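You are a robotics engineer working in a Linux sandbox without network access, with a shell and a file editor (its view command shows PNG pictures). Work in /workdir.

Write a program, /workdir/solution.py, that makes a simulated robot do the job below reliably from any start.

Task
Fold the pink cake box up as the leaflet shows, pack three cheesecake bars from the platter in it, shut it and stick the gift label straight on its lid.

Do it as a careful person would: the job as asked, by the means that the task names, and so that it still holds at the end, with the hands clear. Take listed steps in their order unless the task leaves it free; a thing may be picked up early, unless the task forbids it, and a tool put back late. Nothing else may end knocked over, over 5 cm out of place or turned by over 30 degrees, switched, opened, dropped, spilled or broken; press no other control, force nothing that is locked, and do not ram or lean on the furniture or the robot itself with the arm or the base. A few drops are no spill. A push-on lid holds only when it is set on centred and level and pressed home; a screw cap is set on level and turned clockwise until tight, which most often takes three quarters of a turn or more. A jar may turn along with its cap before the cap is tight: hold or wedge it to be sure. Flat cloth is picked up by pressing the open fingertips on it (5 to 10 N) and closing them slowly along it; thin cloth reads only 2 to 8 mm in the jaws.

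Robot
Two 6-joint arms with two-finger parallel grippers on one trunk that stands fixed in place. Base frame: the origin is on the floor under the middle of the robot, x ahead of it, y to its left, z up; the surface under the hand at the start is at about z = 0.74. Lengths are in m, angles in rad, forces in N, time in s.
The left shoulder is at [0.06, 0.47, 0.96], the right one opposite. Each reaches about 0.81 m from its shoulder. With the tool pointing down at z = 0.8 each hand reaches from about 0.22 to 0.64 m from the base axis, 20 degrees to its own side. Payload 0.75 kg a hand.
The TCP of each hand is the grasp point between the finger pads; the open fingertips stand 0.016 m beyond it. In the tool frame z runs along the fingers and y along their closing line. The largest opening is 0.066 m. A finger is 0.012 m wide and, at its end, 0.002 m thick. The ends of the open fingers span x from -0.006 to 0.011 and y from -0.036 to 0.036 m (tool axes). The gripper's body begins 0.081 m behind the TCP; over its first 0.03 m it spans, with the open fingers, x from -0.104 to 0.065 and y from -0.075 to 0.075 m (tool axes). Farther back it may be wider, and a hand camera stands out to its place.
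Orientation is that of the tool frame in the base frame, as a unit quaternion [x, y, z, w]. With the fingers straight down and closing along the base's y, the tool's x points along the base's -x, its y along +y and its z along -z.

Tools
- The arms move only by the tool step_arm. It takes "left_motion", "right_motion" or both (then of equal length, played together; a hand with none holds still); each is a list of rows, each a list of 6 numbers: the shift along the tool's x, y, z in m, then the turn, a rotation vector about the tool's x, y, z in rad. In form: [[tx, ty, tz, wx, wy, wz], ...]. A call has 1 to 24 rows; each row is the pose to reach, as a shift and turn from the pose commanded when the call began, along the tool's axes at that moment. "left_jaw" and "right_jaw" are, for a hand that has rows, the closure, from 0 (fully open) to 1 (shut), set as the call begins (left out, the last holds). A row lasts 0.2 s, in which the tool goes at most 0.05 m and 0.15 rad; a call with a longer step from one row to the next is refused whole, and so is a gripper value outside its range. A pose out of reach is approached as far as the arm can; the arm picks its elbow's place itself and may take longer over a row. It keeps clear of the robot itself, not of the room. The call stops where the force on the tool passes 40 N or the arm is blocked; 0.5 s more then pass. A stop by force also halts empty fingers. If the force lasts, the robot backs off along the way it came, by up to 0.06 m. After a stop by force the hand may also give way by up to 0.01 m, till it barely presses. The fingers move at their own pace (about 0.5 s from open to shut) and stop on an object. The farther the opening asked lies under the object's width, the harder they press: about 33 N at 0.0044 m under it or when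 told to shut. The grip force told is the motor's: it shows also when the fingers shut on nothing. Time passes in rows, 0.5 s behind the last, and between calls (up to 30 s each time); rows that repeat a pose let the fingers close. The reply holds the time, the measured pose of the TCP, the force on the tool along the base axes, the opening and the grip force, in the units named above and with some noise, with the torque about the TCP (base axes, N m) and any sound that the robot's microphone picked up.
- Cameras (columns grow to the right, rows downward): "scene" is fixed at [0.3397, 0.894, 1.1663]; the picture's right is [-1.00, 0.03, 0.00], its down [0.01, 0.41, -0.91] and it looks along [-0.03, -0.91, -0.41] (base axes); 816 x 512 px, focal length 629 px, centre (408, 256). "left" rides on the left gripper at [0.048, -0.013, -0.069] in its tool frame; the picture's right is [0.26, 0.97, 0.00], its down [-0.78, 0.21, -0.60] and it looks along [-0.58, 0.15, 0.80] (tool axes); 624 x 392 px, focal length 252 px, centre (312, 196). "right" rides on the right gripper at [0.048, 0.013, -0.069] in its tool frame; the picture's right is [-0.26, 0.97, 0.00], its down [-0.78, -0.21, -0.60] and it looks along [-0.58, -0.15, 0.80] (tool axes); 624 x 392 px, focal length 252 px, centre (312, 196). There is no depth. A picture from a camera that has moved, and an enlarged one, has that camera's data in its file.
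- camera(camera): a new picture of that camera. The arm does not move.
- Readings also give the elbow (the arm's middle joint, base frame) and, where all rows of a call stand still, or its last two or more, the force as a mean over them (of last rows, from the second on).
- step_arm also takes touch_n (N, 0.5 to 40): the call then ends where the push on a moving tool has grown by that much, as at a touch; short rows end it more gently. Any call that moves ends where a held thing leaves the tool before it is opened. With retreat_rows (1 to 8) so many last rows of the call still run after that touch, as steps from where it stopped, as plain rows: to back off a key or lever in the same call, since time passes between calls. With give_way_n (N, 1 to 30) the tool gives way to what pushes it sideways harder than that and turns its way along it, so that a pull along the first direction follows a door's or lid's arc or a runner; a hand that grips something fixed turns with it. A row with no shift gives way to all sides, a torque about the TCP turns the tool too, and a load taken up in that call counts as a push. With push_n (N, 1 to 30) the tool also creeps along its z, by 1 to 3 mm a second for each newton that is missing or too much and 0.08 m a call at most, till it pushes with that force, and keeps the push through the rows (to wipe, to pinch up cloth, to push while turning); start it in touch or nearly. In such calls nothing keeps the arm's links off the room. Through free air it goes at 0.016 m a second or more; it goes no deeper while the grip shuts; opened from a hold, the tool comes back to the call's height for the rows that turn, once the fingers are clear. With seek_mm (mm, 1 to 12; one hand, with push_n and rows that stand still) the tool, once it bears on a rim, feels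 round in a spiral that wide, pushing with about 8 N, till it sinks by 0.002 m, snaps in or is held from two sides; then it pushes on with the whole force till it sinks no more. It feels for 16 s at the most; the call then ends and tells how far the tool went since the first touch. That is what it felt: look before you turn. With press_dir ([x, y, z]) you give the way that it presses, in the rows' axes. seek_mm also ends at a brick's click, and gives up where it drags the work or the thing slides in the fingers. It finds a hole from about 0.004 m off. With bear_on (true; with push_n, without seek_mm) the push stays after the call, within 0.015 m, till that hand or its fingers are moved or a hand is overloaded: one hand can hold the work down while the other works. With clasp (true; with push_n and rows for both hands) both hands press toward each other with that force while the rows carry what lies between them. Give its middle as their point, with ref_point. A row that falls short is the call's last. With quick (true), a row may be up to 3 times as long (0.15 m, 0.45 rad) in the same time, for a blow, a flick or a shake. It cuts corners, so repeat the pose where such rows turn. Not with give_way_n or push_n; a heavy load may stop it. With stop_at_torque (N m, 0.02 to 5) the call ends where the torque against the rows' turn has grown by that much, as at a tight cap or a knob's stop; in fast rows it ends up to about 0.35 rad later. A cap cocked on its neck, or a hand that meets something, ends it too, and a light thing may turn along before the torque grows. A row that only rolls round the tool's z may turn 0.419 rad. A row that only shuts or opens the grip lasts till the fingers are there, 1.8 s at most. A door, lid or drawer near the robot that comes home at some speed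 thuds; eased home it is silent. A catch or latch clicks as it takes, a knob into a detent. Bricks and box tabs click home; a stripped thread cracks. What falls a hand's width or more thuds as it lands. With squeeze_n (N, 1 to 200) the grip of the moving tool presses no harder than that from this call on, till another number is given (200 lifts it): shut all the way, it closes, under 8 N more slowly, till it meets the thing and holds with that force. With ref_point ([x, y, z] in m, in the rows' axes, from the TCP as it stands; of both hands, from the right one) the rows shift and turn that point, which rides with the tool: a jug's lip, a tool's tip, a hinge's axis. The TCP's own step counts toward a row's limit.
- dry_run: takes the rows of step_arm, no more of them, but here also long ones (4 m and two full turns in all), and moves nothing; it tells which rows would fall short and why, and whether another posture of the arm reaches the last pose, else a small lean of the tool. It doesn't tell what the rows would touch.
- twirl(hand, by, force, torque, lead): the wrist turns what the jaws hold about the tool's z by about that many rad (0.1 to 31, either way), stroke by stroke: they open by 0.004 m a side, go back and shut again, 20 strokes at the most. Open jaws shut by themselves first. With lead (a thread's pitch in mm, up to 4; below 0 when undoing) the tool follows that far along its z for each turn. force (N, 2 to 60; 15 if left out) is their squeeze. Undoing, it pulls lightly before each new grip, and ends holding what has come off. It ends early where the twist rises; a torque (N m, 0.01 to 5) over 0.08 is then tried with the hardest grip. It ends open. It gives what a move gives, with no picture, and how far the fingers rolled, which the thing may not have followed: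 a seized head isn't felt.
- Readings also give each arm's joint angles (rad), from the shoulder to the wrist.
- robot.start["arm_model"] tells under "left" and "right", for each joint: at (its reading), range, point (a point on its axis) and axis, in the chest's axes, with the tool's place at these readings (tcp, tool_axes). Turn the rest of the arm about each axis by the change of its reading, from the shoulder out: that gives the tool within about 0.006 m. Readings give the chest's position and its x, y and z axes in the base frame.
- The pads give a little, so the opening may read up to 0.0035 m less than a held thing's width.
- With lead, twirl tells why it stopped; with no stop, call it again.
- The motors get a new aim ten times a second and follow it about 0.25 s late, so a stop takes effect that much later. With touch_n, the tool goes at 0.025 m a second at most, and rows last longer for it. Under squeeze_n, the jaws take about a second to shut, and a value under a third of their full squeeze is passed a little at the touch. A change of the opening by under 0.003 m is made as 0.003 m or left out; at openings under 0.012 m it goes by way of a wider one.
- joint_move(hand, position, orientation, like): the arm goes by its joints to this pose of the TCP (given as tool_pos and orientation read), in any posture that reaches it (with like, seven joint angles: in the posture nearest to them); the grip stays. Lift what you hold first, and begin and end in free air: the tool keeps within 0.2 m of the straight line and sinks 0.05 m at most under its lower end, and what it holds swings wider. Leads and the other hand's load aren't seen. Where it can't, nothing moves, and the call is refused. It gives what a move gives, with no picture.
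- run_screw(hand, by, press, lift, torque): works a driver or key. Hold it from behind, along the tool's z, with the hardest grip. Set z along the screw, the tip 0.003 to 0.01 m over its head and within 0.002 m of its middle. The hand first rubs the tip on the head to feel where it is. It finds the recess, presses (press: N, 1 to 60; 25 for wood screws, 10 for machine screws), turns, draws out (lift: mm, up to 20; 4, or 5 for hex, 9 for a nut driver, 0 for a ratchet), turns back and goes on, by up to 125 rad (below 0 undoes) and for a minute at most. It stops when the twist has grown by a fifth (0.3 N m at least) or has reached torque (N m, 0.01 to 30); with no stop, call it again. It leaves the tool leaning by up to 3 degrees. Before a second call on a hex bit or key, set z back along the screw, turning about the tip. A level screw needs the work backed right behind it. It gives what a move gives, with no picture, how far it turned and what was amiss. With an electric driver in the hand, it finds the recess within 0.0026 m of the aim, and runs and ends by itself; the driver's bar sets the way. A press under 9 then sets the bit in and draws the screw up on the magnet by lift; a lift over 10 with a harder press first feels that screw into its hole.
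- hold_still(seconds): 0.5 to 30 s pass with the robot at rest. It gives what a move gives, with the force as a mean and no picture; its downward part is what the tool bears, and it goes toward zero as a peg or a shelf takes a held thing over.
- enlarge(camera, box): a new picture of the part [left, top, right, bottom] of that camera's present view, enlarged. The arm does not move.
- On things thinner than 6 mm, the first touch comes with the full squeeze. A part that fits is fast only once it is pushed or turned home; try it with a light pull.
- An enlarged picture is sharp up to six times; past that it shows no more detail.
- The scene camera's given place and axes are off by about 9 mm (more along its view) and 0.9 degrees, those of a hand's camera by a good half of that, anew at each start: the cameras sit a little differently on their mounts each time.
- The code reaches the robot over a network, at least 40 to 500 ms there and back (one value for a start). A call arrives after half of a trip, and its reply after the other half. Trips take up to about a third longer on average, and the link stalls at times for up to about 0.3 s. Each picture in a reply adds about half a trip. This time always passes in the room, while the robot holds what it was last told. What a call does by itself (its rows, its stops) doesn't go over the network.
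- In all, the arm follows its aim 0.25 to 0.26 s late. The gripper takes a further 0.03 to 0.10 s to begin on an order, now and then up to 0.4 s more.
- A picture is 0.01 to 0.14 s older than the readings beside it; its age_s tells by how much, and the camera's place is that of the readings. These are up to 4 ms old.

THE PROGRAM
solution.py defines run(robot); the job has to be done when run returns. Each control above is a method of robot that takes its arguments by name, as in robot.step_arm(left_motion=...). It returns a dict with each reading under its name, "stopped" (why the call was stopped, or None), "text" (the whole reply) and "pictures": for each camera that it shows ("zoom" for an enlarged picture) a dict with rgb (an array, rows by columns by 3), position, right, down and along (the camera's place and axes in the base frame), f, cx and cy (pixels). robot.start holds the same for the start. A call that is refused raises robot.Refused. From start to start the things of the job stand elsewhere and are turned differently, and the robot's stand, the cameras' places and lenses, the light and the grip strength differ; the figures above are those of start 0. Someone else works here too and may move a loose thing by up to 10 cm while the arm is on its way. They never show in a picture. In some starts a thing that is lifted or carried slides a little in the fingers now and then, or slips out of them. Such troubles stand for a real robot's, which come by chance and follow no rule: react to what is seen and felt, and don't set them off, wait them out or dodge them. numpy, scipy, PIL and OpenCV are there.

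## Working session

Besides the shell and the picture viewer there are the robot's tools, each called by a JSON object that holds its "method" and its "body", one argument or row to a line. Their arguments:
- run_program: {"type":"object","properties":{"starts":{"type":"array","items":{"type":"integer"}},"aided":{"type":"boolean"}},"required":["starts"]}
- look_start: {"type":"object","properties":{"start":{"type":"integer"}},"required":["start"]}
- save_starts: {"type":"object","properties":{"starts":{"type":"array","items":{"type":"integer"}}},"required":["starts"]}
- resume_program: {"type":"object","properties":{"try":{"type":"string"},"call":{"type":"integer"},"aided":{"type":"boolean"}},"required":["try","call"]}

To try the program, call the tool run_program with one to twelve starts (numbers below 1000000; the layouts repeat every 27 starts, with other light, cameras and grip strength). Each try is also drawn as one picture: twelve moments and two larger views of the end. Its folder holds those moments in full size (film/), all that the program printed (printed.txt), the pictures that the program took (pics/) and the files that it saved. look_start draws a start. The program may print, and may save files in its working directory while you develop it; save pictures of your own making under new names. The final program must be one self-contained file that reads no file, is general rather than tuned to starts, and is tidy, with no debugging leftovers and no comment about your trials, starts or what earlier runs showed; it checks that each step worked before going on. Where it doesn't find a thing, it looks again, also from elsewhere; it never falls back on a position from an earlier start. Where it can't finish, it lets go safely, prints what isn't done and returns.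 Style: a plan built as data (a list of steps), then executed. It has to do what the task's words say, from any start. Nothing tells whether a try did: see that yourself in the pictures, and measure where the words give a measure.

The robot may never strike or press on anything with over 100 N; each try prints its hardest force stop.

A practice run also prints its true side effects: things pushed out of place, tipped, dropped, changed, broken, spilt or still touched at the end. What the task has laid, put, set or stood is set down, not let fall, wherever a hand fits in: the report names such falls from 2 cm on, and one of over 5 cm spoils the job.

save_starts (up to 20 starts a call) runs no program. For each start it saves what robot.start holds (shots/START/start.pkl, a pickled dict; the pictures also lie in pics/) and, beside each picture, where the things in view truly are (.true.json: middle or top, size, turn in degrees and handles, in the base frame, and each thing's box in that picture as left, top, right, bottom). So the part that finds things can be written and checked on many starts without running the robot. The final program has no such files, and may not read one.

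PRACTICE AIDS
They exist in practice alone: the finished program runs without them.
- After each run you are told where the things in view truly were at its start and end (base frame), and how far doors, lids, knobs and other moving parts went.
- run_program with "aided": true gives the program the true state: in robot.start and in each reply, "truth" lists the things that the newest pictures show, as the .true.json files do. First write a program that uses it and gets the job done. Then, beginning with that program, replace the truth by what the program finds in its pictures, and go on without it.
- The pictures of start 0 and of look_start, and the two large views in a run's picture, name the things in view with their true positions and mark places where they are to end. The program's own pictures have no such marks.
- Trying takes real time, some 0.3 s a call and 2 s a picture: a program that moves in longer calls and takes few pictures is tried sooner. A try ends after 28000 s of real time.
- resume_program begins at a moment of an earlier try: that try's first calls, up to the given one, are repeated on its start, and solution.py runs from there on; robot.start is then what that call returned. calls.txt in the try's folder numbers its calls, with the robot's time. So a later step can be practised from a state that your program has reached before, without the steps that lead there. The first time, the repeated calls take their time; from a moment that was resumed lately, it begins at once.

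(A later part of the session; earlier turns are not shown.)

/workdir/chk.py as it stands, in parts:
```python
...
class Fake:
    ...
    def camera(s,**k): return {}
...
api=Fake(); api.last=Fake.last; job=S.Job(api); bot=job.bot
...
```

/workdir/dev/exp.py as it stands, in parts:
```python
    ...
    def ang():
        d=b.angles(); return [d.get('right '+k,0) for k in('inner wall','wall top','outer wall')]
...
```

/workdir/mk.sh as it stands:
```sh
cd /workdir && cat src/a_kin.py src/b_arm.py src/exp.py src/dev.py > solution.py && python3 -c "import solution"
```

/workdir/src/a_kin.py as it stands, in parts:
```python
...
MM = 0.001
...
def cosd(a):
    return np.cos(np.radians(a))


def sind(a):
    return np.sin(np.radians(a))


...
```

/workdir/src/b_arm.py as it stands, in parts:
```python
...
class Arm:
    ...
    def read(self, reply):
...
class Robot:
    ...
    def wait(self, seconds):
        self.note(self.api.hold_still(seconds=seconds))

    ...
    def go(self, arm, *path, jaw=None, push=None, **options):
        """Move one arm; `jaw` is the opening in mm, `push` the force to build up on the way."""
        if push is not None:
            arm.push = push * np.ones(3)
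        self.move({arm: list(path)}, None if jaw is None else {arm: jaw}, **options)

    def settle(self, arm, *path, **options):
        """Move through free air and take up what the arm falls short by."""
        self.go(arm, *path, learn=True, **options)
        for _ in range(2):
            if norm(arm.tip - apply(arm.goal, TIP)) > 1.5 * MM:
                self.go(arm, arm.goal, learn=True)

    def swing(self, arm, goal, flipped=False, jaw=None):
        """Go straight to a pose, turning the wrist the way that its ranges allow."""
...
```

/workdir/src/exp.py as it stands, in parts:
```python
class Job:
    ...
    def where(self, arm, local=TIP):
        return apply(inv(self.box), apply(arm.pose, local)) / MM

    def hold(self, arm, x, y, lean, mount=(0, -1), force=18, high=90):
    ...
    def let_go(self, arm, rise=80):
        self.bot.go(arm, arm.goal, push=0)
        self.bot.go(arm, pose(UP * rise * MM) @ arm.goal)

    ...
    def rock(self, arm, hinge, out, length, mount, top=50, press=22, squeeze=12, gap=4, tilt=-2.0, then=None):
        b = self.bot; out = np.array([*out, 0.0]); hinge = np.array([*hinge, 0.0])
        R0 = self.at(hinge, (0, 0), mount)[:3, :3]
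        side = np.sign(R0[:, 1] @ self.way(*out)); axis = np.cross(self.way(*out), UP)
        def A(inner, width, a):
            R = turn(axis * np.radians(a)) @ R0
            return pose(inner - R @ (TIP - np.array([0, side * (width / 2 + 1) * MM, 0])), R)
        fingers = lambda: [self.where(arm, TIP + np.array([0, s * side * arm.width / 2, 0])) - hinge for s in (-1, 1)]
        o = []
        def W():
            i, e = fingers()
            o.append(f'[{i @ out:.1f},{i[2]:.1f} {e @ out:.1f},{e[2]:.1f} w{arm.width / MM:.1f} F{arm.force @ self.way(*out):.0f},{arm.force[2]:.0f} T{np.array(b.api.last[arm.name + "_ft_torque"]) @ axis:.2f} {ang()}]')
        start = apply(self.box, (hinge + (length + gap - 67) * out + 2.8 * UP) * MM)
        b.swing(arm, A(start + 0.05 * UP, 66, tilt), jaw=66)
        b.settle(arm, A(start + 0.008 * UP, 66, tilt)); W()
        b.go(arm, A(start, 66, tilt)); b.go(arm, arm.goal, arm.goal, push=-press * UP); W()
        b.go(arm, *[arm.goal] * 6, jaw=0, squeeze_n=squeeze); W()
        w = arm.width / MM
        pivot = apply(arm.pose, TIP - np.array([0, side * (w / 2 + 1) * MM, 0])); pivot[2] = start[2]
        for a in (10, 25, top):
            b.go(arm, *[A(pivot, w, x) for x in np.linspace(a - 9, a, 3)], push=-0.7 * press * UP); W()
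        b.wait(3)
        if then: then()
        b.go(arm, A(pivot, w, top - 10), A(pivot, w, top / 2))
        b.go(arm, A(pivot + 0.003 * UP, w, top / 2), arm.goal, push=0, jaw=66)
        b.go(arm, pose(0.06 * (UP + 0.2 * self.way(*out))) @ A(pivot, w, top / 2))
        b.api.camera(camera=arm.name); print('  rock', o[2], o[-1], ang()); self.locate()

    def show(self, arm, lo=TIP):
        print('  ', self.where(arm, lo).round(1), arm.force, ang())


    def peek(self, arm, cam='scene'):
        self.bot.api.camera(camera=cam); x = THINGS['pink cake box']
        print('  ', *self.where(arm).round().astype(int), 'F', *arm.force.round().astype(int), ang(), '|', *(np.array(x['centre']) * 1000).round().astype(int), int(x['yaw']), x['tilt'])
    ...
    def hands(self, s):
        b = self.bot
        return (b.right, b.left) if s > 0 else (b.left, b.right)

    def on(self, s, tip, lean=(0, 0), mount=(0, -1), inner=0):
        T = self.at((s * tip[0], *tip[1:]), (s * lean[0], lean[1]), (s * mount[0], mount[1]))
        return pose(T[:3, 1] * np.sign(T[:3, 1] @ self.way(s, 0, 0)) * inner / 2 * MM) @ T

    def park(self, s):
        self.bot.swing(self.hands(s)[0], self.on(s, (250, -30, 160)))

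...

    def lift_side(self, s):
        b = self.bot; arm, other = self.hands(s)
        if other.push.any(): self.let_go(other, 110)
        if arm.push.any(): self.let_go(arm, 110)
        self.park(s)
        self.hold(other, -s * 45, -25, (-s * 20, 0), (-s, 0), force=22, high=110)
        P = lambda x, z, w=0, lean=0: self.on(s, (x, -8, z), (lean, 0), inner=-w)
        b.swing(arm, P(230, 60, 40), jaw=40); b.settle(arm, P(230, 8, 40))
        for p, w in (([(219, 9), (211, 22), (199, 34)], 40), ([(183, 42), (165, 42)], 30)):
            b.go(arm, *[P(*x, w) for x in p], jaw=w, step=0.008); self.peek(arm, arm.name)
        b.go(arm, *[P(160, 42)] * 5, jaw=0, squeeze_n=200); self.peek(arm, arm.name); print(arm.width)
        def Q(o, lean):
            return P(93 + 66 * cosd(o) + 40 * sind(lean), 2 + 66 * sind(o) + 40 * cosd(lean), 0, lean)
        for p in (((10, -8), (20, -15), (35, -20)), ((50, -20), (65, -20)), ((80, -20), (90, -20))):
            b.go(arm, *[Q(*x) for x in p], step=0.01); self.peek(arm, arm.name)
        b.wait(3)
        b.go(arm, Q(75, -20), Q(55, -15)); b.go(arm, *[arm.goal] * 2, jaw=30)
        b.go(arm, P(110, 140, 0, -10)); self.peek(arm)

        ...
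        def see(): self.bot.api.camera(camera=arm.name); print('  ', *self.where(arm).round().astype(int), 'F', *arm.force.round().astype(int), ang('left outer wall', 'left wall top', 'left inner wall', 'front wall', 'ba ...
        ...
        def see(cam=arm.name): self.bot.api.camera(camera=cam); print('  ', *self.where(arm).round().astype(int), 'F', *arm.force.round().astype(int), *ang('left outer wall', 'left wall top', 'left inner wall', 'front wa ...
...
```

View /tmp/m.png

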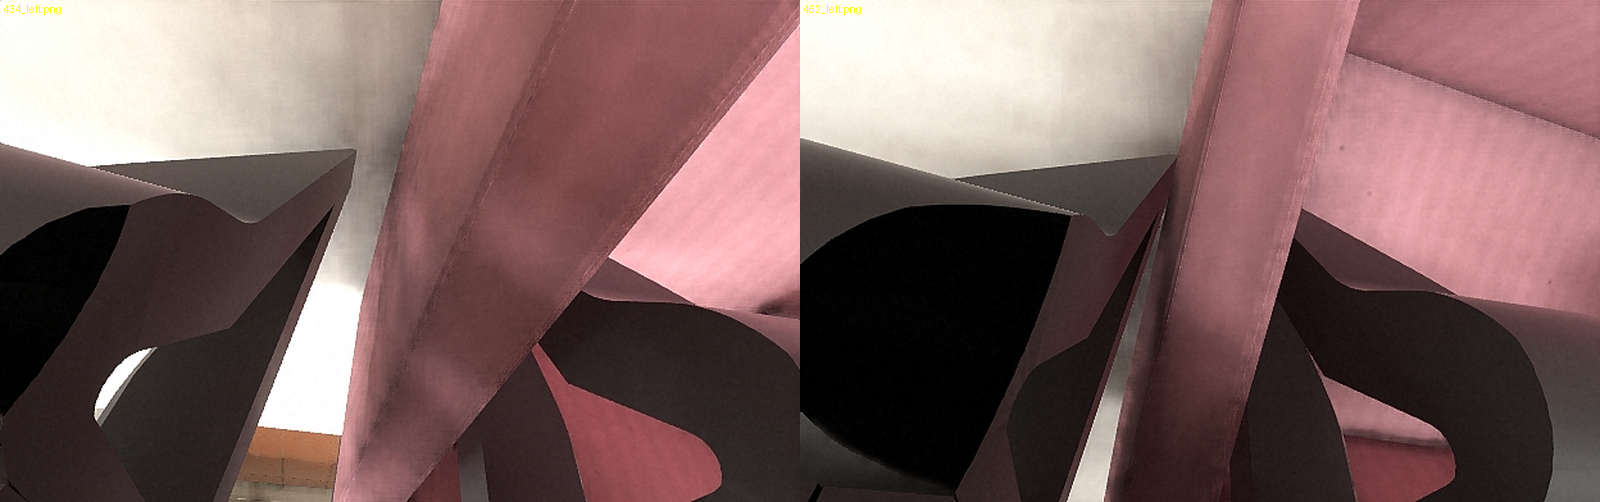

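```bash
cd /workdir; python3 - <<'E'
s=open('src/exp.py').read()
a=s.index("    def lift_side(")
s=s[:a]+'''    def see(self, s):
        arm = self.hands(s)[0]; n = 'right' if s > 0 else 'left'; self.bot.api.camera(camera=arm.name)
        print('  ', *self.where(arm).round().astype(int), 'F', *arm.force.round().astype(int), *ang(n + ' outer wall', n + ' wall top', n + ' inner wall', 'front wall'), round(arm.width / MM, 1))

    def lift_side(self, s):
        b = self.bot; arm, other = self.hands(s)
        if other.push.any(): self.let_go(other, 110)
        if arm.push.any(): self.let_go(arm, 110)
        self.park(s)
        self.hold(other, -s * 56, -22, (-s * 8, 0), (-s, 0), force=24, high=110)
        P = lambda x, z, w=0, lean=0: self.on(s, (x, -8, z), (lean, 0), inner=-w)
        b.swing(arm, P(230, 60, 40), jaw=40); b.settle(arm, P(230, 8, 40))
        b.go(arm, *[P(*x, 40) for x in ((219, 9), (211, 22), (199, 34), (183, 42), (170, 42))], step=0.008)
        b.go(arm, *[P(166, 42)] * 5, jaw=0, squeeze_n=200); self.see(s)
        Q = lambda o, lean, up=40, r=70: P(93.2 + r * cosd(o) + up * sind(lean), 1.4 + r * sind(o) + up * cosd(lean), 0, lean)
        b.go(arm, *[Q(o, 0) for o in range(10, 91, 10)], step=0.012); self.see(s)
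        b.go(arm, *[Q(88, 0)] * 2, jaw=13); b.settle(arm, Q(88, 0, 1.5, 63.1)); self.see(s)
        b.go(arm, *[arm.goal] * 4, jaw=0); self.see(s)
        for p in (((75, -5), (60, -10)), ((45, -15), (30, -20)), ((15, -20), (5, -20))):
            b.go(arm, *[Q(*x, 1.5, 63.1) for x in p], step=0.008); self.see(s)
        b.wait(4); self.see(s)
        b.go(arm, Q(20, -15, 1.5, 63.1), Q(35, -10, 1.5, 63.1)); b.go(arm, *[arm.goal] * 2, jaw=30); self.see(s)
        b.go(arm, Q(35, -10, 80, 63.1)); self.see(s)

PLAN = [('setup',), ('shift', 0.36, 0, -90)] * 3 + [('front2',), ('side_rock', -1), ('side_rock', 1), ('park', -1), ('seesaw',), ('back_wall',), ('fold_back_ear', -1), ('fold_back_ear', 1), ('front_push',), ('fold_front_ear', -1), ('fold_front_ear', 1), ('lift_side', -1)]
'''
open('src/exp.py','w').write(s)
E
sh mk.sh; python3 chk.py | tail -4
```

```text
front_push []
fold_front_ear [-1]
fold_front_ear [1]
lift_side [-1]
```

{"method": "resume_program", "body": {
  "try": "runs/039_start5",
  "call": 299,
  "aided": true
}}

```text
start 5: the program ran to its end; ended at 582 s after 40 calls; force stops 0; side effects: cakebox is still touched; picture: runs/044_start5/film.png
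truly, at the start (base frame, m): pink cake box middle [0.286, 0.003, 0.741], turned -90.0 degrees; cheesecake bar middle [0.465, 0.371, 0.758], turned 20.0 degrees; pink cake box inside top [0.29, 0.003, 0.743], turned -90.0 degrees; cheesecake bar middle [0.493, 0.299, 0.758], turned 25.0 degrees; cheesecake bar middle [0.436, 0.444, 0.758], turned 24.0 degrees; gift label middle [0.562, -0.331, 0.815], turned -124.0 degrees; platter middle [0.465, 0.371, 0.743], turned 22.0 degrees; pink cake box right outer wall middle [0.287, -0.122, 0.741], turned to -0.0 degrees (shut 90.0, open 0.0); pink cake box right wall top middle [0.287, -0.157, 0.741], turned to 0.0 degrees (shut 90.0, open 0.0); pink cake box right front ear middle [0.2, -0.112, 0.741], turned to -0.0 degrees (shut 90.0, open 0.0); pink cake box front wall middle [0.199, 0.003, 0.741], turned to -0.0 degrees (shut 90.0, open 0.0); pink cake box right back ear middle [0.373, -0.111, 0.741], turned to 0.0 degrees (shut 90.0, open 0.0); pink cake box back wall middle [0.374, 0.004, 0.741], turned to -0.0 degrees (shut 90.0, open 0.0); pink cake box right inner wall middle [0.287, -0.191, 0.741], turned to 0.0 degrees (shut 90.0, open 0.0); pink cake box right lid wing middle [0.462, -0.101, 0.741], turned to 0.0 degrees (shut 90.0, open 0.0); pink cake box left outer wall middle [0.286, 0.128, 0.741], turned to -0.0 degrees (shut 90.0, open 0.0)
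truly, at the end (base frame, m): pink cake box middle [0.375, 0.001, 0.741], turned -92.0 degrees; cheesecake bar middle [0.465, 0.371, 0.758], turned 20.0 degrees; pink cake box inside top [0.379, 0.001, 0.743], turned -92.0 degrees; cheesecake bar middle [0.493, 0.299, 0.758], turned 25.0 degrees; cheesecake bar middle [0.436, 0.444, 0.758], turned 24.0 degrees; gift label middle [0.562, -0.331, 0.815], turned -124.0 degrees; pink cake box right front ear middle [0.334, -0.095, 0.776], turned to 73.2 degrees (shut 90.0, open 0.0); pink cake box right outer wall middle [0.372, -0.124, 0.742], turned to 0.5 degrees (shut 90.0, open 0.0); pink cake box right back ear middle [0.41, -0.093, 0.776], turned to 81.8 degrees (shut 90.0, open 0.0); pink cake box front wall middle [0.313, 0.003, 0.772], turned to 79.3 degrees (shut 90.0, open 0.0); pink cake box left inner wall middle [0.38, 0.152, 0.797], turned to 82.0 degrees (shut 90.0, open 0.0); pink cake box left front ear middle [0.34, 0.097, 0.776], turned to 79.7 degrees (shut 90.0, open 0.0); pink cake box right wall top middle [0.371, -0.158, 0.742], turned to 1.2 degrees (shut 90.0, open 0.0); pink cake box left lid wing middle [0.457, 0.104, 0.858], turned to 0.2 degrees (shut 90.0, open 0.0); pink cake box back wall middle [0.437, 0.0, 0.773], turned to 79.8 degrees (shut 90.0, open 0.0); pink cake box left back ear middle [0.416, 0.094, 0.776], turned to 80.8 degrees (shut 90.0, open 0.0)
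truly, parts that move: pink cake box right outer wall turns from 90 (shut) to 0 (open) degrees: -0 at the start, -0.1 to 0.5 on the way, 0.5 at the end; pink cake box right wall top turns from 90 (shut) to 0 (open) degrees: 0 at the start, 0 to 1.4 on the way, 1.2 at the end; pink cake box right front ear turns from 90 (shut) to 0 (open) degrees: -0 at the start, -6.7 to 132 on the way, 73.2 at the end; pink cake box front wall turns from 90 (shut) to 0 (open) degrees: -0 at the start, -0 to 139.6 on the way, 79.3 at the end; pink cake box right back ear turns from 90 (shut) to 0 (open) degrees: 0 at the start, -10.1 to 139.5 on the way, 81.8 at the end; pink cake box back wall turns from 90 (shut) to 0 (open) degrees: -0 at the start, -0 to 89.5 on the way, 79.8 at the end; pink cake box right inner wall turns from 90 (shut) to 0 (open) degrees: 0 at the start, 0 to 22.2 on the way, 22.1 at the end; pink cake box right lid wing turns from 90 (shut) to 0 (open) degrees: 0 at the start, -0.6 to 0 on the way, -0.5 at the end
resume /workdir/ck/518.00_0.3558_0.3371.pkl /workdir/ck/518.00_0.3559_0.3374.pkl
  hold [ 57.2 -21.4   4. ] [-0.87990386 -1.13115218 25.40376552]
   -163 -5 45 F 2 -6 0 3.0 7.5 77.5 81.8 1.9
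   -98 -6 110 F -1 4 -2 84.8 -2.8 9.0 79.3 1.8
   -107 -5 64 F -5 19 14 32.6 13.8 100.2 79.2 16.9
   -106 -4 64 F -6 22 16 32.6 13.8 100.3 79.2 16.9
   -119 -4 57 F 0 10 6 17.7 11.3 107.1 79.2 9.7
   -131 -4 43 F 2 4 13 -0.1 0.7 123.4 79.2 4.6
   -122 -3 34 F -2 -1 30 -0.1 -1.0 138.8 79.3 8.3
   -121 -3 33 F -1 -1 30 -0.1 -1.2 140.0 79.3 8.5
   -133 -4 44 F 0 1 0 5.6 1.1 103.5 79.3 30.0
   -110 -16 114 F 0 0 -1 None None 82.0 79.3 29.8
== call 339 t=582 next 18:end | BW=80 FW=79 LBE=81 LFE=80 LIW=82 RBE=82 RFE=73 | ([0.375, 0.001, 0.741], -92.0, 0)
```

```bash
cd /workdir; python3 - <<'E'
s=open('src/exp.py').read()
a=s.index("        b.go(arm, *[Q(88, 0)] * 2, jaw=13)"); b=s.index("        b.wait(4); self.see(s)")
s=s[:a]+'''        b.wait(3)
        b.go(arm, Q(70, 10), Q(55, 15)); b.go(arm, *[arm.goal] * 2, jaw=56); self.see(s)

    def crease_top(self, s):
        b = self.bot; arm, other = self.hands(s)
        P = lambda x, z, w=0, lean=0: self.on(s, (x, -8, z), (lean, 0), inner=-w)
        Q = lambda o, lean, up=1.5, r=63.1: P(93.2 + r * cosd(o) + up * sind(lean), 1.4 + r * sind(o) + up * cosd(lean), 0, lean)
        b.settle(arm, Q(48, 15)); self.see(s)
        b.go(arm, Q(56, 15), Q(65, 15), jaw=20)
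        b.go(arm, *[Q(70, 15)] * 4, jaw=0); self.see(s)
        for p in (((60, 0), (55, -10)), ((45, -15), (30, -20)), ((15, -20), (5, -20))):
            b.go(arm, *[Q(*x) for x in p], step=0.008); self.see(s)
'''+s[b:]
s=s.replace("('lift_side', -1)]","('lift_side', -1), ('crease_top', -1)]")
open('src/exp.py','w').write(s)
E
sh mk.sh; python3 chk.py | tail -4
```

```text
fold_front_ear [-1]
fold_front_ear [1]
lift_side [-1]
crease_top [-1]
```

{"method": "resume_program", "body": {
  "try": "runs/039_start5",
  "call": 299,
  "aided": true
}}

```text
start 5: the program ran to its end; ended at 590 s after 45 calls; force stops 0; side effects: cakebox is still touched; picture: runs/045_start5/film.png
truly, at the start (base frame, m): pink cake box middle [0.286, 0.003, 0.741], turned -90.0 degrees; cheesecake bar middle [0.465, 0.371, 0.758], turned 20.0 degrees; pink cake box inside top [0.29, 0.003, 0.743], turned -90.0 degrees; cheesecake bar middle [0.493, 0.299, 0.758], turned 25.0 degrees; cheesecake bar middle [0.436, 0.444, 0.758], turned 24.0 degrees; gift label middle [0.562, -0.331, 0.815], turned -124.0 degrees; platter middle [0.465, 0.371, 0.743], turned 22.0 degrees; pink cake box right outer wall middle [0.287, -0.122, 0.741], turned to -0.0 degrees (shut 90.0, open 0.0); pink cake box right wall top middle [0.287, -0.157, 0.741], turned to 0.0 degrees (shut 90.0, open 0.0); pink cake box right front ear middle [0.2, -0.112, 0.741], turned to -0.0 degrees (shut 90.0, open 0.0); pink cake box front wall middle [0.199, 0.003, 0.741], turned to -0.0 degrees (shut 90.0, open 0.0); pink cake box right back ear middle [0.373, -0.111, 0.741], turned to 0.0 degrees (shut 90.0, open 0.0); pink cake box back wall middle [0.374, 0.004, 0.741], turned to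 -0.0 degrees (shut 90.0, open 0.0); pink cake box right inner wall middle [0.287, -0.191, 0.741], turned to 0.0 degrees (shut 90.0, open 0.0); pink cake box right lid wing middle [0.462, -0.101, 0.741], turned to 0.0 degrees (shut 90.0, open 0.0); pink cake box left outer wall middle [0.286, 0.128, 0.741], turned to -0.0 degrees (shut 90.0, open 0.0)
truly, at the end (base frame, m): pink cake box middle [0.374, 0.003, 0.741], turned -91.0 degrees; cheesecake bar middle [0.465, 0.371, 0.758], turned 20.0 degrees; pink cake box inside top [0.378, 0.003, 0.743], turned -91.0 degrees; cheesecake bar middle [0.493, 0.299, 0.758], turned 25.0 degrees; cheesecake bar middle [0.436, 0.444, 0.758], turned 24.0 degrees; gift label middle [0.562, -0.331, 0.815], turned -124.0 degrees; pink cake box right front ear middle [0.333, -0.093, 0.776], turned to 72.7 degrees (shut 90.0, open 0.0); pink cake box left inner wall middle [0.377, 0.146, 0.806], turned to 23.2 degrees (shut 90.0, open 0.0); pink cake box right outer wall middle [0.372, -0.122, 0.742], turned to 0.1 degrees (shut 90.0, open 0.0); pink cake box right back ear middle [0.41, -0.091, 0.776], turned to 81.8 degrees (shut 90.0, open 0.0); pink cake box front wall middle [0.311, 0.004, 0.772], turned to 78.0 degrees (shut 90.0, open 0.0); pink cake box left lid wing middle [0.456, 0.107, 0.857], turned to 0.2 degrees (shut 90.0, open 0.0); pink cake box right wall top middle [0.371, -0.157, 0.742], turned to 1.2 degrees (shut 90.0, open 0.0); pink cake box left front ear middle [0.337, 0.098, 0.776], turned to 79.7 degrees (shut 90.0, open 0.0); pink cake box back wall middle [0.437, 0.002, 0.773], turned to 79.0 degrees (shut 90.0, open 0.0); pink cake box left back ear middle [0.414, 0.097, 0.776], turned to 80.8 degrees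 (shut 90.0, open 0.0)
truly, parts that move: pink cake box right outer wall turns from 90 (shut) to 0 (open) degrees: -0 at the start, -0 to 0.2 on the way, 0.1 at the end; pink cake box right wall top turns from 90 (shut) to 0 (open) degrees: 0 at the start, 0 to 1.3 on the way, 1.2 at the end; pink cake box right front ear turns from 90 (shut) to 0 (open) degrees: -0 at the start, -0 to 77.4 on the way, 72.7 at the end; pink cake box front wall turns from 90 (shut) to 0 (open) degrees: -0 at the start, -0 to 82 on the way, 78 at the end; pink cake box right back ear turns from 90 (shut) to 0 (open) degrees: 0 at the start, 0 to 81.8 on the way, 81.8 at the end; pink cake box back wall turns from 90 (shut) to 0 (open) degrees: -0 at the start, -0 to 84.5 on the way, 79 at the end; pink cake box right inner wall turns from 90 (shut) to 0 (open) degrees: 0 at the start, 0 to 22.1 on the way, 22.1 at the end; pink cake box right lid wing turns from 90 (shut) to 0 (open) degrees: 0 at the start, -0.5 to 0 on the way, -0.5 at the end
resume /workdir/ck/518.00_0.3558_0.3371.pkl /workdir/ck/518.00_0.3559_0.3374.pkl
  hold [ 57.  -22.3   4. ] [-1.93261051 -1.73515365 25.48241396]
   -163 -5 44 F 4 -4 -1 1.3 6.0 81.0 81.8 1.9
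   -98 -6 112 F -2 4 2 85.6 -2.8 8.4 79.2 1.8
   -145 -8 96 F 0 1 -1 45.5 -1.2 23.2 79.2 55.9
== call 323 t=568 next 18:crease_top | BW=80 FW=79 LFE=80 LIW=23 LOW=46 RBE=82 RFE=73 | ([0.374, 0.003, 0.741], -91.0, 0)
   -135 -9 48 F -1 0 1 45.5 -1.2 23.2 79.2 55.9
   -118 -5 62 F -1 2 -1 66.8 3.1 9.4 78.0 2.2
   -128 -5 57 F -1 2 1 55.4 35.8 12.5 78.0 2.2
   -147 -5 36 F -1 1 2 29.0 71.5 13.3 78.0 2.4
   -154 -5 10 F 1 -2 1 4.0 96.6 13.3 78.0 2.4
   -154 -5 9 F 1 -3 2 3.3 97.2 13.3 78.0 2.4
   -145 -6 38 F 0 0 0 26.2 55.6 23.2 78.0 30.1
   -134 -7 115 F 0 0 -1 None 55.6 23.2 78.0 30.1
== call 344 t=590 next 19:end | BW=79 FW=78 LBE=81 LFE=80 LIW=23 LWT=56 RBE=82 RFE=73 | ([0.374, 0.003, 0.741], -91.0, 0)
```

```bash
cd /workdir; python3 - <<'E'
s=open('src/exp.py').read()
a=s.index("        for p in (((60, 0), (55, -10))"); b=s.index("\nPLAN = ")
s=s[:a]+'''        b.go(arm, *[Q(*x) for x in ((60, 0), (55, -10), (45, -20), (35, -28), (27, -28))], step=0.008)
        b.wait(4); self.see(s)
        b.go(arm, Q(36, -22), Q(44, -15)); b.go(arm, *[arm.goal] * 2, jaw=30)
        b.go(arm, Q(44, -15, 80)); self.see(s)

    def roll(self, s):
        b = self.bot; arm, other = self.hands(s)
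        P = lambda x, z, w=0, lean=0: self.on(s, (x, -8, z), (lean, 0), inner=w)
        b.go(arm, P(165, 125, 64, 10), jaw=64); b.go(arm, P(150, 82, 64, 12))
        for p, w in (([(112, 84), (86, 82)], 64), ([(66, 75)], 64), ([(53, 62)], 60), ([(48, 47)], 47), ([(58, 35)], 37), ([(70, 25)], 24)):
            b.go(arm, *[P(*x, w, 12 if w > 40 else 6 if w > 30 else 0) for x in p], jaw=w, step=0.008); self.see(s)
        b.go(arm, *[P(90, 20)] * 5, jaw=0, squeeze_n=200); self.see(s)
        b.wait(3); self.see(s)
        b.go(arm, *[arm.goal] * 3, jaw=40); self.see(s)
'''+s[b:]
s=s.replace("('crease_top', -1)]","('crease_top', -1), ('roll', -1)]")
open('src/exp.py','w').write(s)
E
sh mk.sh; python3 chk.py | tail -4
```

```text
fold_front_ear [1]
lift_side [-1]
crease_top [-1]
roll [-1]
```

{"method": "resume_program", "body": {
  "try": "runs/045_start5",
  "call": 323,
  "aided": true
}}

```text
start 5: the program ran to its end; ended at 609 s after 36 calls; force stops 0; side effects: cakebox is still touched; cakebox left inner is still touched; picture: runs/046_start5/film.png
truly, at the start (base frame, m): pink cake box middle [0.286, 0.003, 0.741], turned -90.0 degrees; cheesecake bar middle [0.465, 0.371, 0.758], turned 20.0 degrees; pink cake box inside top [0.29, 0.003, 0.743], turned -90.0 degrees; cheesecake bar middle [0.493, 0.299, 0.758], turned 25.0 degrees; cheesecake bar middle [0.436, 0.444, 0.758], turned 24.0 degrees; gift label middle [0.562, -0.331, 0.815], turned -124.0 degrees; platter middle [0.465, 0.371, 0.743], turned 22.0 degrees; pink cake box right outer wall middle [0.287, -0.122, 0.741], turned to -0.0 degrees (shut 90.0, open 0.0); pink cake box right wall top middle [0.287, -0.157, 0.741], turned to 0.0 degrees (shut 90.0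, open 0.0); pink cake box right front ear middle [0.2, -0.112, 0.741], turned to -0.0 degrees (shut 90.0, open 0.0); pink cake box front wall middle [0.199, 0.003, 0.741], turned to -0.0 degrees (shut 90.0, open 0.0); pink cake box right back ear middle [0.373, -0.111, 0.741], turned to 0.0 degrees (shut 90.0, open 0.0); pink cake box back wall middle [0.374, 0.004, 0.741], turned to -0.0 degrees (shut 90.0, open 0.0); pink cake box right inner wall middle [0.287, -0.191, 0.741], turned to 0.0 degrees (shut 90.0, open 0.0); pink cake box right lid wing middle [0.462, -0.101, 0.741], turned to 0.0 degrees (shut 90.0, open 0.0); pink cake box left outer wall middle [0.286, 0.128, 0.741], turned to -0.0 degrees (shut 90.0, open 0.0)
truly, at the end (base frame, m): pink cake box middle [0.375, 0.003, 0.741], turned -91.0 degrees; cheesecake bar middle [0.465, 0.371, 0.758], turned 20.0 degrees; pink cake box inside top [0.379, 0.003, 0.743], turned -91.0 degrees; cheesecake bar middle [0.493, 0.299, 0.758], turned 25.0 degrees; gift label middle [0.562, -0.331, 0.815], turned -124.0 degrees; pink cake box left inner wall middle [0.376, 0.078, 0.782], turned to 108.7 degrees (shut 90.0, open 0.0); pink cake box left outer wall middle [0.377, 0.097, 0.773], turned to 88.9 degrees (shut 90.0, open 0.0); pink cake box left wall top middle [0.377, 0.095, 0.807], turned to 43.2 degrees (shut 90.0, open 0.0); pink cake box right front ear middle [0.335, -0.094, 0.775], turned to 71.4 degrees (shut 90.0, open 0.0); pink cake box right outer wall middle [0.372, -0.122, 0.742], turned to 0.2 degrees (shut 90.0, open 0.0); pink cake box right back ear middle [0.41, -0.091, 0.775], turned to 81.8 degrees (shut 90.0, open 0.0); pink cake box front wall middle [0.314, 0.004, 0.772], turned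 to 81.5 degrees (shut 90.0, open 0.0); pink cake box right wall top middle [0.371, -0.157, 0.742], turned to 1.2 degrees (shut 90.0, open 0.0); pink cake box back wall middle [0.437, 0.002, 0.773], turned to 80.1 degrees (shut 90.0, open 0.0); pink cake box left lid wing middle [0.455, 0.106, 0.858], turned to 0.2 degrees (shut 90.0, open 0.0); pink cake box right inner wall middle [0.37, -0.189, 0.754], turned to 22.1 degrees (shut 90.0, open 0.0)
truly, parts that move: pink cake box right outer wall turns from 90 (shut) to 0 (open) degrees: -0 at the start, -0 to 0.2 on the way, 0.2 at the end; pink cake box right wall top turns from 90 (shut) to 0 (open) degrees: 0 at the start, 0 to 1.3 on the way, 1.2 at the end; pink cake box right front ear turns from 90 (shut) to 0 (open) degrees: -0 at the start, -0 to 77.4 on the way, 71.4 at the end; pink cake box front wall turns from 90 (shut) to 0 (open) degrees: -0 at the start, -0 to 83.4 on the way, 81.5 at the end; pink cake box right back ear turns from 90 (shut) to 0 (open) degrees: 0 at the start, 0 to 81.8 on the way, 81.8 at the end; pink cake box back wall turns from 90 (shut) to 0 (open) degrees: -0 at the start, -0 to 84.5 on the way, 80.1 at the end; pink cake box right inner wall turns from 90 (shut) to 0 (open) degrees: 0 at the start, 0 to 22.1 on the way, 22.1 at the end; pink cake box right lid wing turns from 90 (shut) to 0 (open) degrees: 0 at the start, -0.5 to 0 on the way, -0.5 at the end
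resume /workdir/ck/567.60_0.3675_0.3517.pkl /workdir/ck/567.60_0.3675_0.3519.pkl
   -135 -9 48 F 0 -1 2 45.5 -1.2 23.2 79.2 55.9
   -118 -5 62 F -2 2 -1 66.7 2.4 9.9 78.0 2.2
   -148 -4 32 F 2 -3 0 24.6 83.4 13.6 78.0 2.4
   -119 -7 121 F 0 1 -1 None 47.2 23.3 78.0 30.3
== call 338 t=586 next 19:roll | BW=79 FW=78 LBE=81 LFE=80 LIW=23 LWT=47 RBE=82 RFE=73 | ([0.374, 0.003, 0.741], -91.0, 0)
   -120 -5 76 F -2 3 1 61.5 52.9 37.3 77.5 64.2
   -100 -5 69 F -1 3 1 68.3 58.7 42.7 76.9 64.2
   -83 -5 60 F -2 1 2 77.8 59.0 47.4 77.6 60.3
   -68 -5 51 F -4 4 9 93.0 45.6 62.2 83.4 48.1
   -69 -5 51 F -5 6 19 93.2 23.4 90.3 82.2 42.0
   -70 -4 52 F -8 6 25 93.3 9.8 107.0 81.7 38.9
   -74 -4 52 F -6 3 26 91.9 -4.6 126.8 81.1 33.1
   -88 -3 35 F -1 3 8 90.5 56.1 122.7 81.5 8.1
   -87 -3 35 F 0 0 1 88.9 43.2 108.8 81.5 40.0
== call 359 t=609 next 20:end | BW=80 FW=82 LBE=89 LFE=89 LIW=109 LOW=89 LWT=43 RBE=82 RFE=71 | ([0.375, 0.003, 0.741], -91.0, 0)
```

```bash
cd /workdir; python3 - <<'E'
s=open('src/exp.py').read()
a=s.index("        b.go(arm, P(165, 125, 64, 10), jaw=64)"); b=s.index("        b.go(arm, *[P(90, 20)] * 5")
s=s[:a]+'''        b.go(arm, P(160, 125, 64, 20), jaw=64); b.go(arm, P(150, 88, 64, 33))
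        for p, w in (([(112, 86, 33), (88, 84, 33)], 64), ([(72, 83, 33)], 50), ([(57, 80, 33)], 40), ([(50, 68, 28)], 46), ([(48, 50, 15)], 45), ([(58, 36, 6)], 35), ([(70, 25, 0)], 24)):
            b.go(arm, *[P(x, z, w, lean) for x, z, lean in p], jaw=w, step=0.008); self.see(s)
'''+s[b:]
s=s.replace("n + ' inner wall', 'front wall')","n + ' inner wall', 'front wall', n + ' front ear', n + ' back ear')")
open('src/exp.py','w').write(s)
E
sh mk.sh; python3 chk.py | tail -4
```

```text
roll [-1]
   UNREACH left b.go(arm, P(160, 125, 64, 20), jaw=64); b.go(arm, P(150, 88, 64, 33)) [0.352 0.183 0.832] 0.003 [ 0.58  0.25  2.1   0.68  0.64 -3.05]
   UNREACH left b.go(arm, *[P(x, z, w, lean) for x, z, lean in p], jaw=w, step=0.008); [0.352 0.093 0.809] 0.008 [0.73 0.43 1.94 0.91 0.54 3.05]
   UNREACH left b.go(arm, *[P(x, z, w, lean) for x, z, lean in p], jaw=w, step=0.008); [0.352 0.074 0.809] 0.015 [0.77 0.47 1.89 0.87 0.53 3.05]
```

{"method": "resume_program", "body": {
  "try": "runs/046_start5",
  "call": 338,
  "aided": true
}}

```text
start 5: the program crashed; ended at 588 s after 1 calls; force stops 0; side effects: cakebox is still touched; picture: runs/047_start5/film.png
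truly, at the start (base frame, m): pink cake box middle [0.286, 0.003, 0.741], turned -90.0 degrees; cheesecake bar middle [0.465, 0.371, 0.758], turned 20.0 degrees; pink cake box inside top [0.29, 0.003, 0.743], turned -90.0 degrees; cheesecake bar middle [0.493, 0.299, 0.758], turned 25.0 degrees; cheesecake bar middle [0.436, 0.444, 0.758], turned 24.0 degrees; gift label middle [0.562, -0.331, 0.815], turned -124.0 degrees; platter middle [0.465, 0.371, 0.743], turned 22.0 degrees; pink cake box right outer wall middle [0.287, -0.122, 0.741], turned to -0.0 degrees (shut 90.0, open 0.0); pink cake box right wall top middle [0.287, -0.157, 0.741], turned to 0.0 degrees (shut 90.0, open 0.0); pink cake box right front ear middle [0.2, -0.112, 0.741], turned to -0.0 degrees (shut 90.0, open 0.0); pink cake box front wall middle [0.199, 0.003, 0.741], turned to -0.0 degrees (shut 90.0, open 0.0); pink cake box right back ear middle [0.373, -0.111, 0.741], turned to 0.0 degrees (shut 90.0, open 0.0); pink cake box back wall middle [0.374, 0.004, 0.741], turned to -0.0 degrees (shut 90.0, open 0.0); pink cake box right inner wall middle [0.287, -0.191, 0.741], turned to 0.0 degrees (shut 90.0, open 0.0); pink cake box right lid wing middle [0.462, -0.101, 0.741], turned to 0.0 degrees (shut 90.0, open 0.0); pink cake box left outer wall middle [0.286, 0.128, 0.741], turned to -0.0 degrees (shut 90.0, open 0.0)
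truly, at the end (base frame, m): pink cake box middle [0.374, 0.003, 0.741], turned -91.0 degrees; cheesecake bar middle [0.465, 0.371, 0.758], turned 20.0 degrees; pink cake box inside top [0.378, 0.003, 0.743], turned -91.0 degrees; cheesecake bar middle [0.493, 0.299, 0.758], turned 25.0 degrees; cheesecake bar middle [0.436, 0.444, 0.758], turned 24.0 degrees; gift label middle [0.562, -0.331, 0.815], turned -124.0 degrees; pink cake box right front ear middle [0.333, -0.093, 0.776], turned to 72.7 degrees (shut 90.0, open 0.0); pink cake box right outer wall middle [0.372, -0.122, 0.742], turned to 0.2 degrees (shut 90.0, open 0.0); pink cake box right back ear middle [0.41, -0.091, 0.776], turned to 81.8 degrees (shut 90.0, open 0.0); pink cake box front wall middle [0.311, 0.004, 0.772], turned to 78.0 degrees (shut 90.0, open 0.0); pink cake box left inner wall middle [0.377, 0.133, 0.818], turned to 23.3 degrees (shut 90.0, open 0.0); pink cake box right wall top middle [0.371, -0.157, 0.742], turned to 1.2 degrees (shut 90.0, open 0.0); pink cake box left wall top middle [0.377, 0.144, 0.786], turned to 47.2 degrees (shut 90.0, open 0.0); pink cake box back wall middle [0.437, 0.002, 0.773], turned to 79.0 degrees (shut 90.0, open 0.0); pink cake box left lid wing middle [0.456, 0.107, 0.857], turned to 0.2 degrees (shut 90.0, open 0.0); pink cake box right inner wall middle [0.37, -0.188, 0.754], turned to 22.1 degrees (shut 90.0, open 0.0)
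truly, parts that move: pink cake box right outer wall turns from 90 (shut) to 0 (open) degrees: -0 at the start, -0 to 0.2 on the way, 0.2 at the end; pink cake box right wall top turns from 90 (shut) to 0 (open) degrees: 0 at the start, 0 to 1.2 on the way, 1.2 at the end; pink cake box right front ear turns from 90 (shut) to 0 (open) degrees: -0 at the start, -0 to 72.7 on the way, 72.7 at the end; pink cake box front wall turns from 90 (shut) to 0 (open) degrees: -0 at the start, -0 to 79.2 on the way, 78 at the end; pink cake box right back ear turns from 90 (shut) to 0 (open) degrees: 0 at the start, 0 to 81.8 on the way, 81.8 at the end; pink cake box back wall turns from 90 (shut) to 0 (open) degrees: -0 at the start, -0 to 79 on the way, 79 at the end; pink cake box right inner wall turns from 90 (shut) to 0 (open) degrees: 0 at the start, 0 to 22.1 on the way, 22.1 at the end; pink cake box right lid wing turns from 90 (shut) to 0 (open) degrees: 0 at the start, 0 to 0 on the way, 0 at the end
resume /workdir/ck/586.40_0.3679_0.3520.pkl /workdir/ck/586.40_0.3679_0.3520.pkl
Traceback (most recent call last):
  File "solution.py", line 555, in run
    getattr(job, name)(*args)
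    ~~~~~~~~~~~~~~~~~~^^^^^^^
  File "solution.py", line 493, in roll
    b.go(arm, P(160, 125, 64, 20), jaw=64); b.go(arm, P(150, 88, 64, 33))
                                            ~~~~^^^^^^^^^^^^^^^^^^^^^^^^^
  File "solution.py", line 258, in go
    self.move({arm: list(path)}, None if jaw is None else {arm: jaw}, **options)
    ~~~~~~~~~^^^^^^^^^^^^^^^^^^^^^^^^^^^^^^^^^^^^^^^^^^^^^^^^^^^^^^^^^^^^^^^^^^^
  File "solution.py", line 233, in move
    plans = {arm: arm.lead(path) for arm, path in paths.items()}
                  ~~~~~~~~^^^^^^
  File "solution.py", line 183, in lead
    raise Trouble(f'the {self.name} arm cannot reach {T[:3, 3].round(3)}')
<run_path>.Trouble: the left arm cannot reach [0.37  0.194 0.847]
```

```bash
cd /workdir; ls; wc -l src/*.py; cat mk.sh; cat chk.py
```

```text
chk.py
ck
dev
lay.py
mk.sh
mont.py
pics
runs
shots
solution.py
src
start0
  125 src/a_kin.py
  154 src/b_arm.py
   56 src/dev.py
  221 src/exp.py
  556 total
cd /workdir && cat src/a_kin.py src/b_arm.py src/exp.py src/dev.py > solution.py && python3 -c "import solution"
"""dry check of the plan's reach with a perfect robot"""
import pickle,numpy as np,sys,solution as S
from scipy.spatial.transform import Rotation
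st=pickle.load(open('shots/5/start.pkl','rb'))
class Fake:
    start=st
    def __init__(s): s.r=dict(st); s.r['text']=''; s.last=s.r
    def camera(s,**k): return {}
    def enlarge(s,**k): return {}
Fake.last={"left_ft_torque":[0,0,0],"right_ft_torque":[0,0,0]}
api=Fake(); api.last=Fake.last; job=S.Job(api); bot=job.bot
def line():
    f=sys._getframe(2)
    while f.f_code.co_name in ('go','swing','settle','move'): f=f.f_back
    return open('solution.py').read().split('\n')[f.f_lineno-1].strip()[:70]
HP=np.array([(x,y,z) for x in(-22,26) for y in(-75,75) for z in(-62,-85)]+[(62,y,z) for y in(-25,25) for z in(-65,-85)]+[(x,y,z) for x in(-104,-60) for y in(-21,21) for z in(-85,-120)])*.001
def move(paths,jaws=None,step=0.03,learn=False,**o):
    paths=S.subdivide({a:[a.goal,*p] for a,p in paths.items()},0.03,0.13)
    for a,p in paths.items():
        q=a.q_goal; lo=9; zz=9
        for T in p:
            q,e=a.chain.ik(T,q); lo=min(lo,abs(q[4]))
            tip=S.apply(T,S.TIP); zz=min(zz,S.apply(T,HP)[:,2].min()-0.74)
            if e>0.002: print('   UNREACH',a.name,line(),tip.round(3),round(e,3),q.round(2)); q=a.chain.posture(p[-1])[0]; break
        if zz<0.025: print('   LOW',a.name,line(),round(zz,3))
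        if lo<0.3: print('   SINGULAR',a.name,line(),lo)
        a.q=a.q_goal=q; a.raw=a.goal=a.command=p[-1]; a.force=-a.push
def sync(a,q=None):
    if q is not None: a.q=a.q_goal=q; a.raw=a.goal=a.command=a.chain.fk(q)
bot.move=move; bot.sync=sync; bot.wait=lambda s:None
box=[S.pose([0.286,0.003,0.74],S.turn(S.UP*np.radians(-90)))]; S.true_box=lambda:box[0]
S.THINGS["pink cake box"]=dict(centre=[0,0,0],yaw=0,tilt=0)
S.print=lambda *a,**k:None
for name,*args in S.PLAN:
    print(name,args)
    if name=='setup': job.locate(); continue
    if name=='shift': box[0]=S.pose([args[0],args[1],0.74],S.turn(S.UP*np.radians(args[2])))
    try: getattr(job,name)(*args)
    except S.Trouble as e: print('   TROUBLE',e); job.locate()
```

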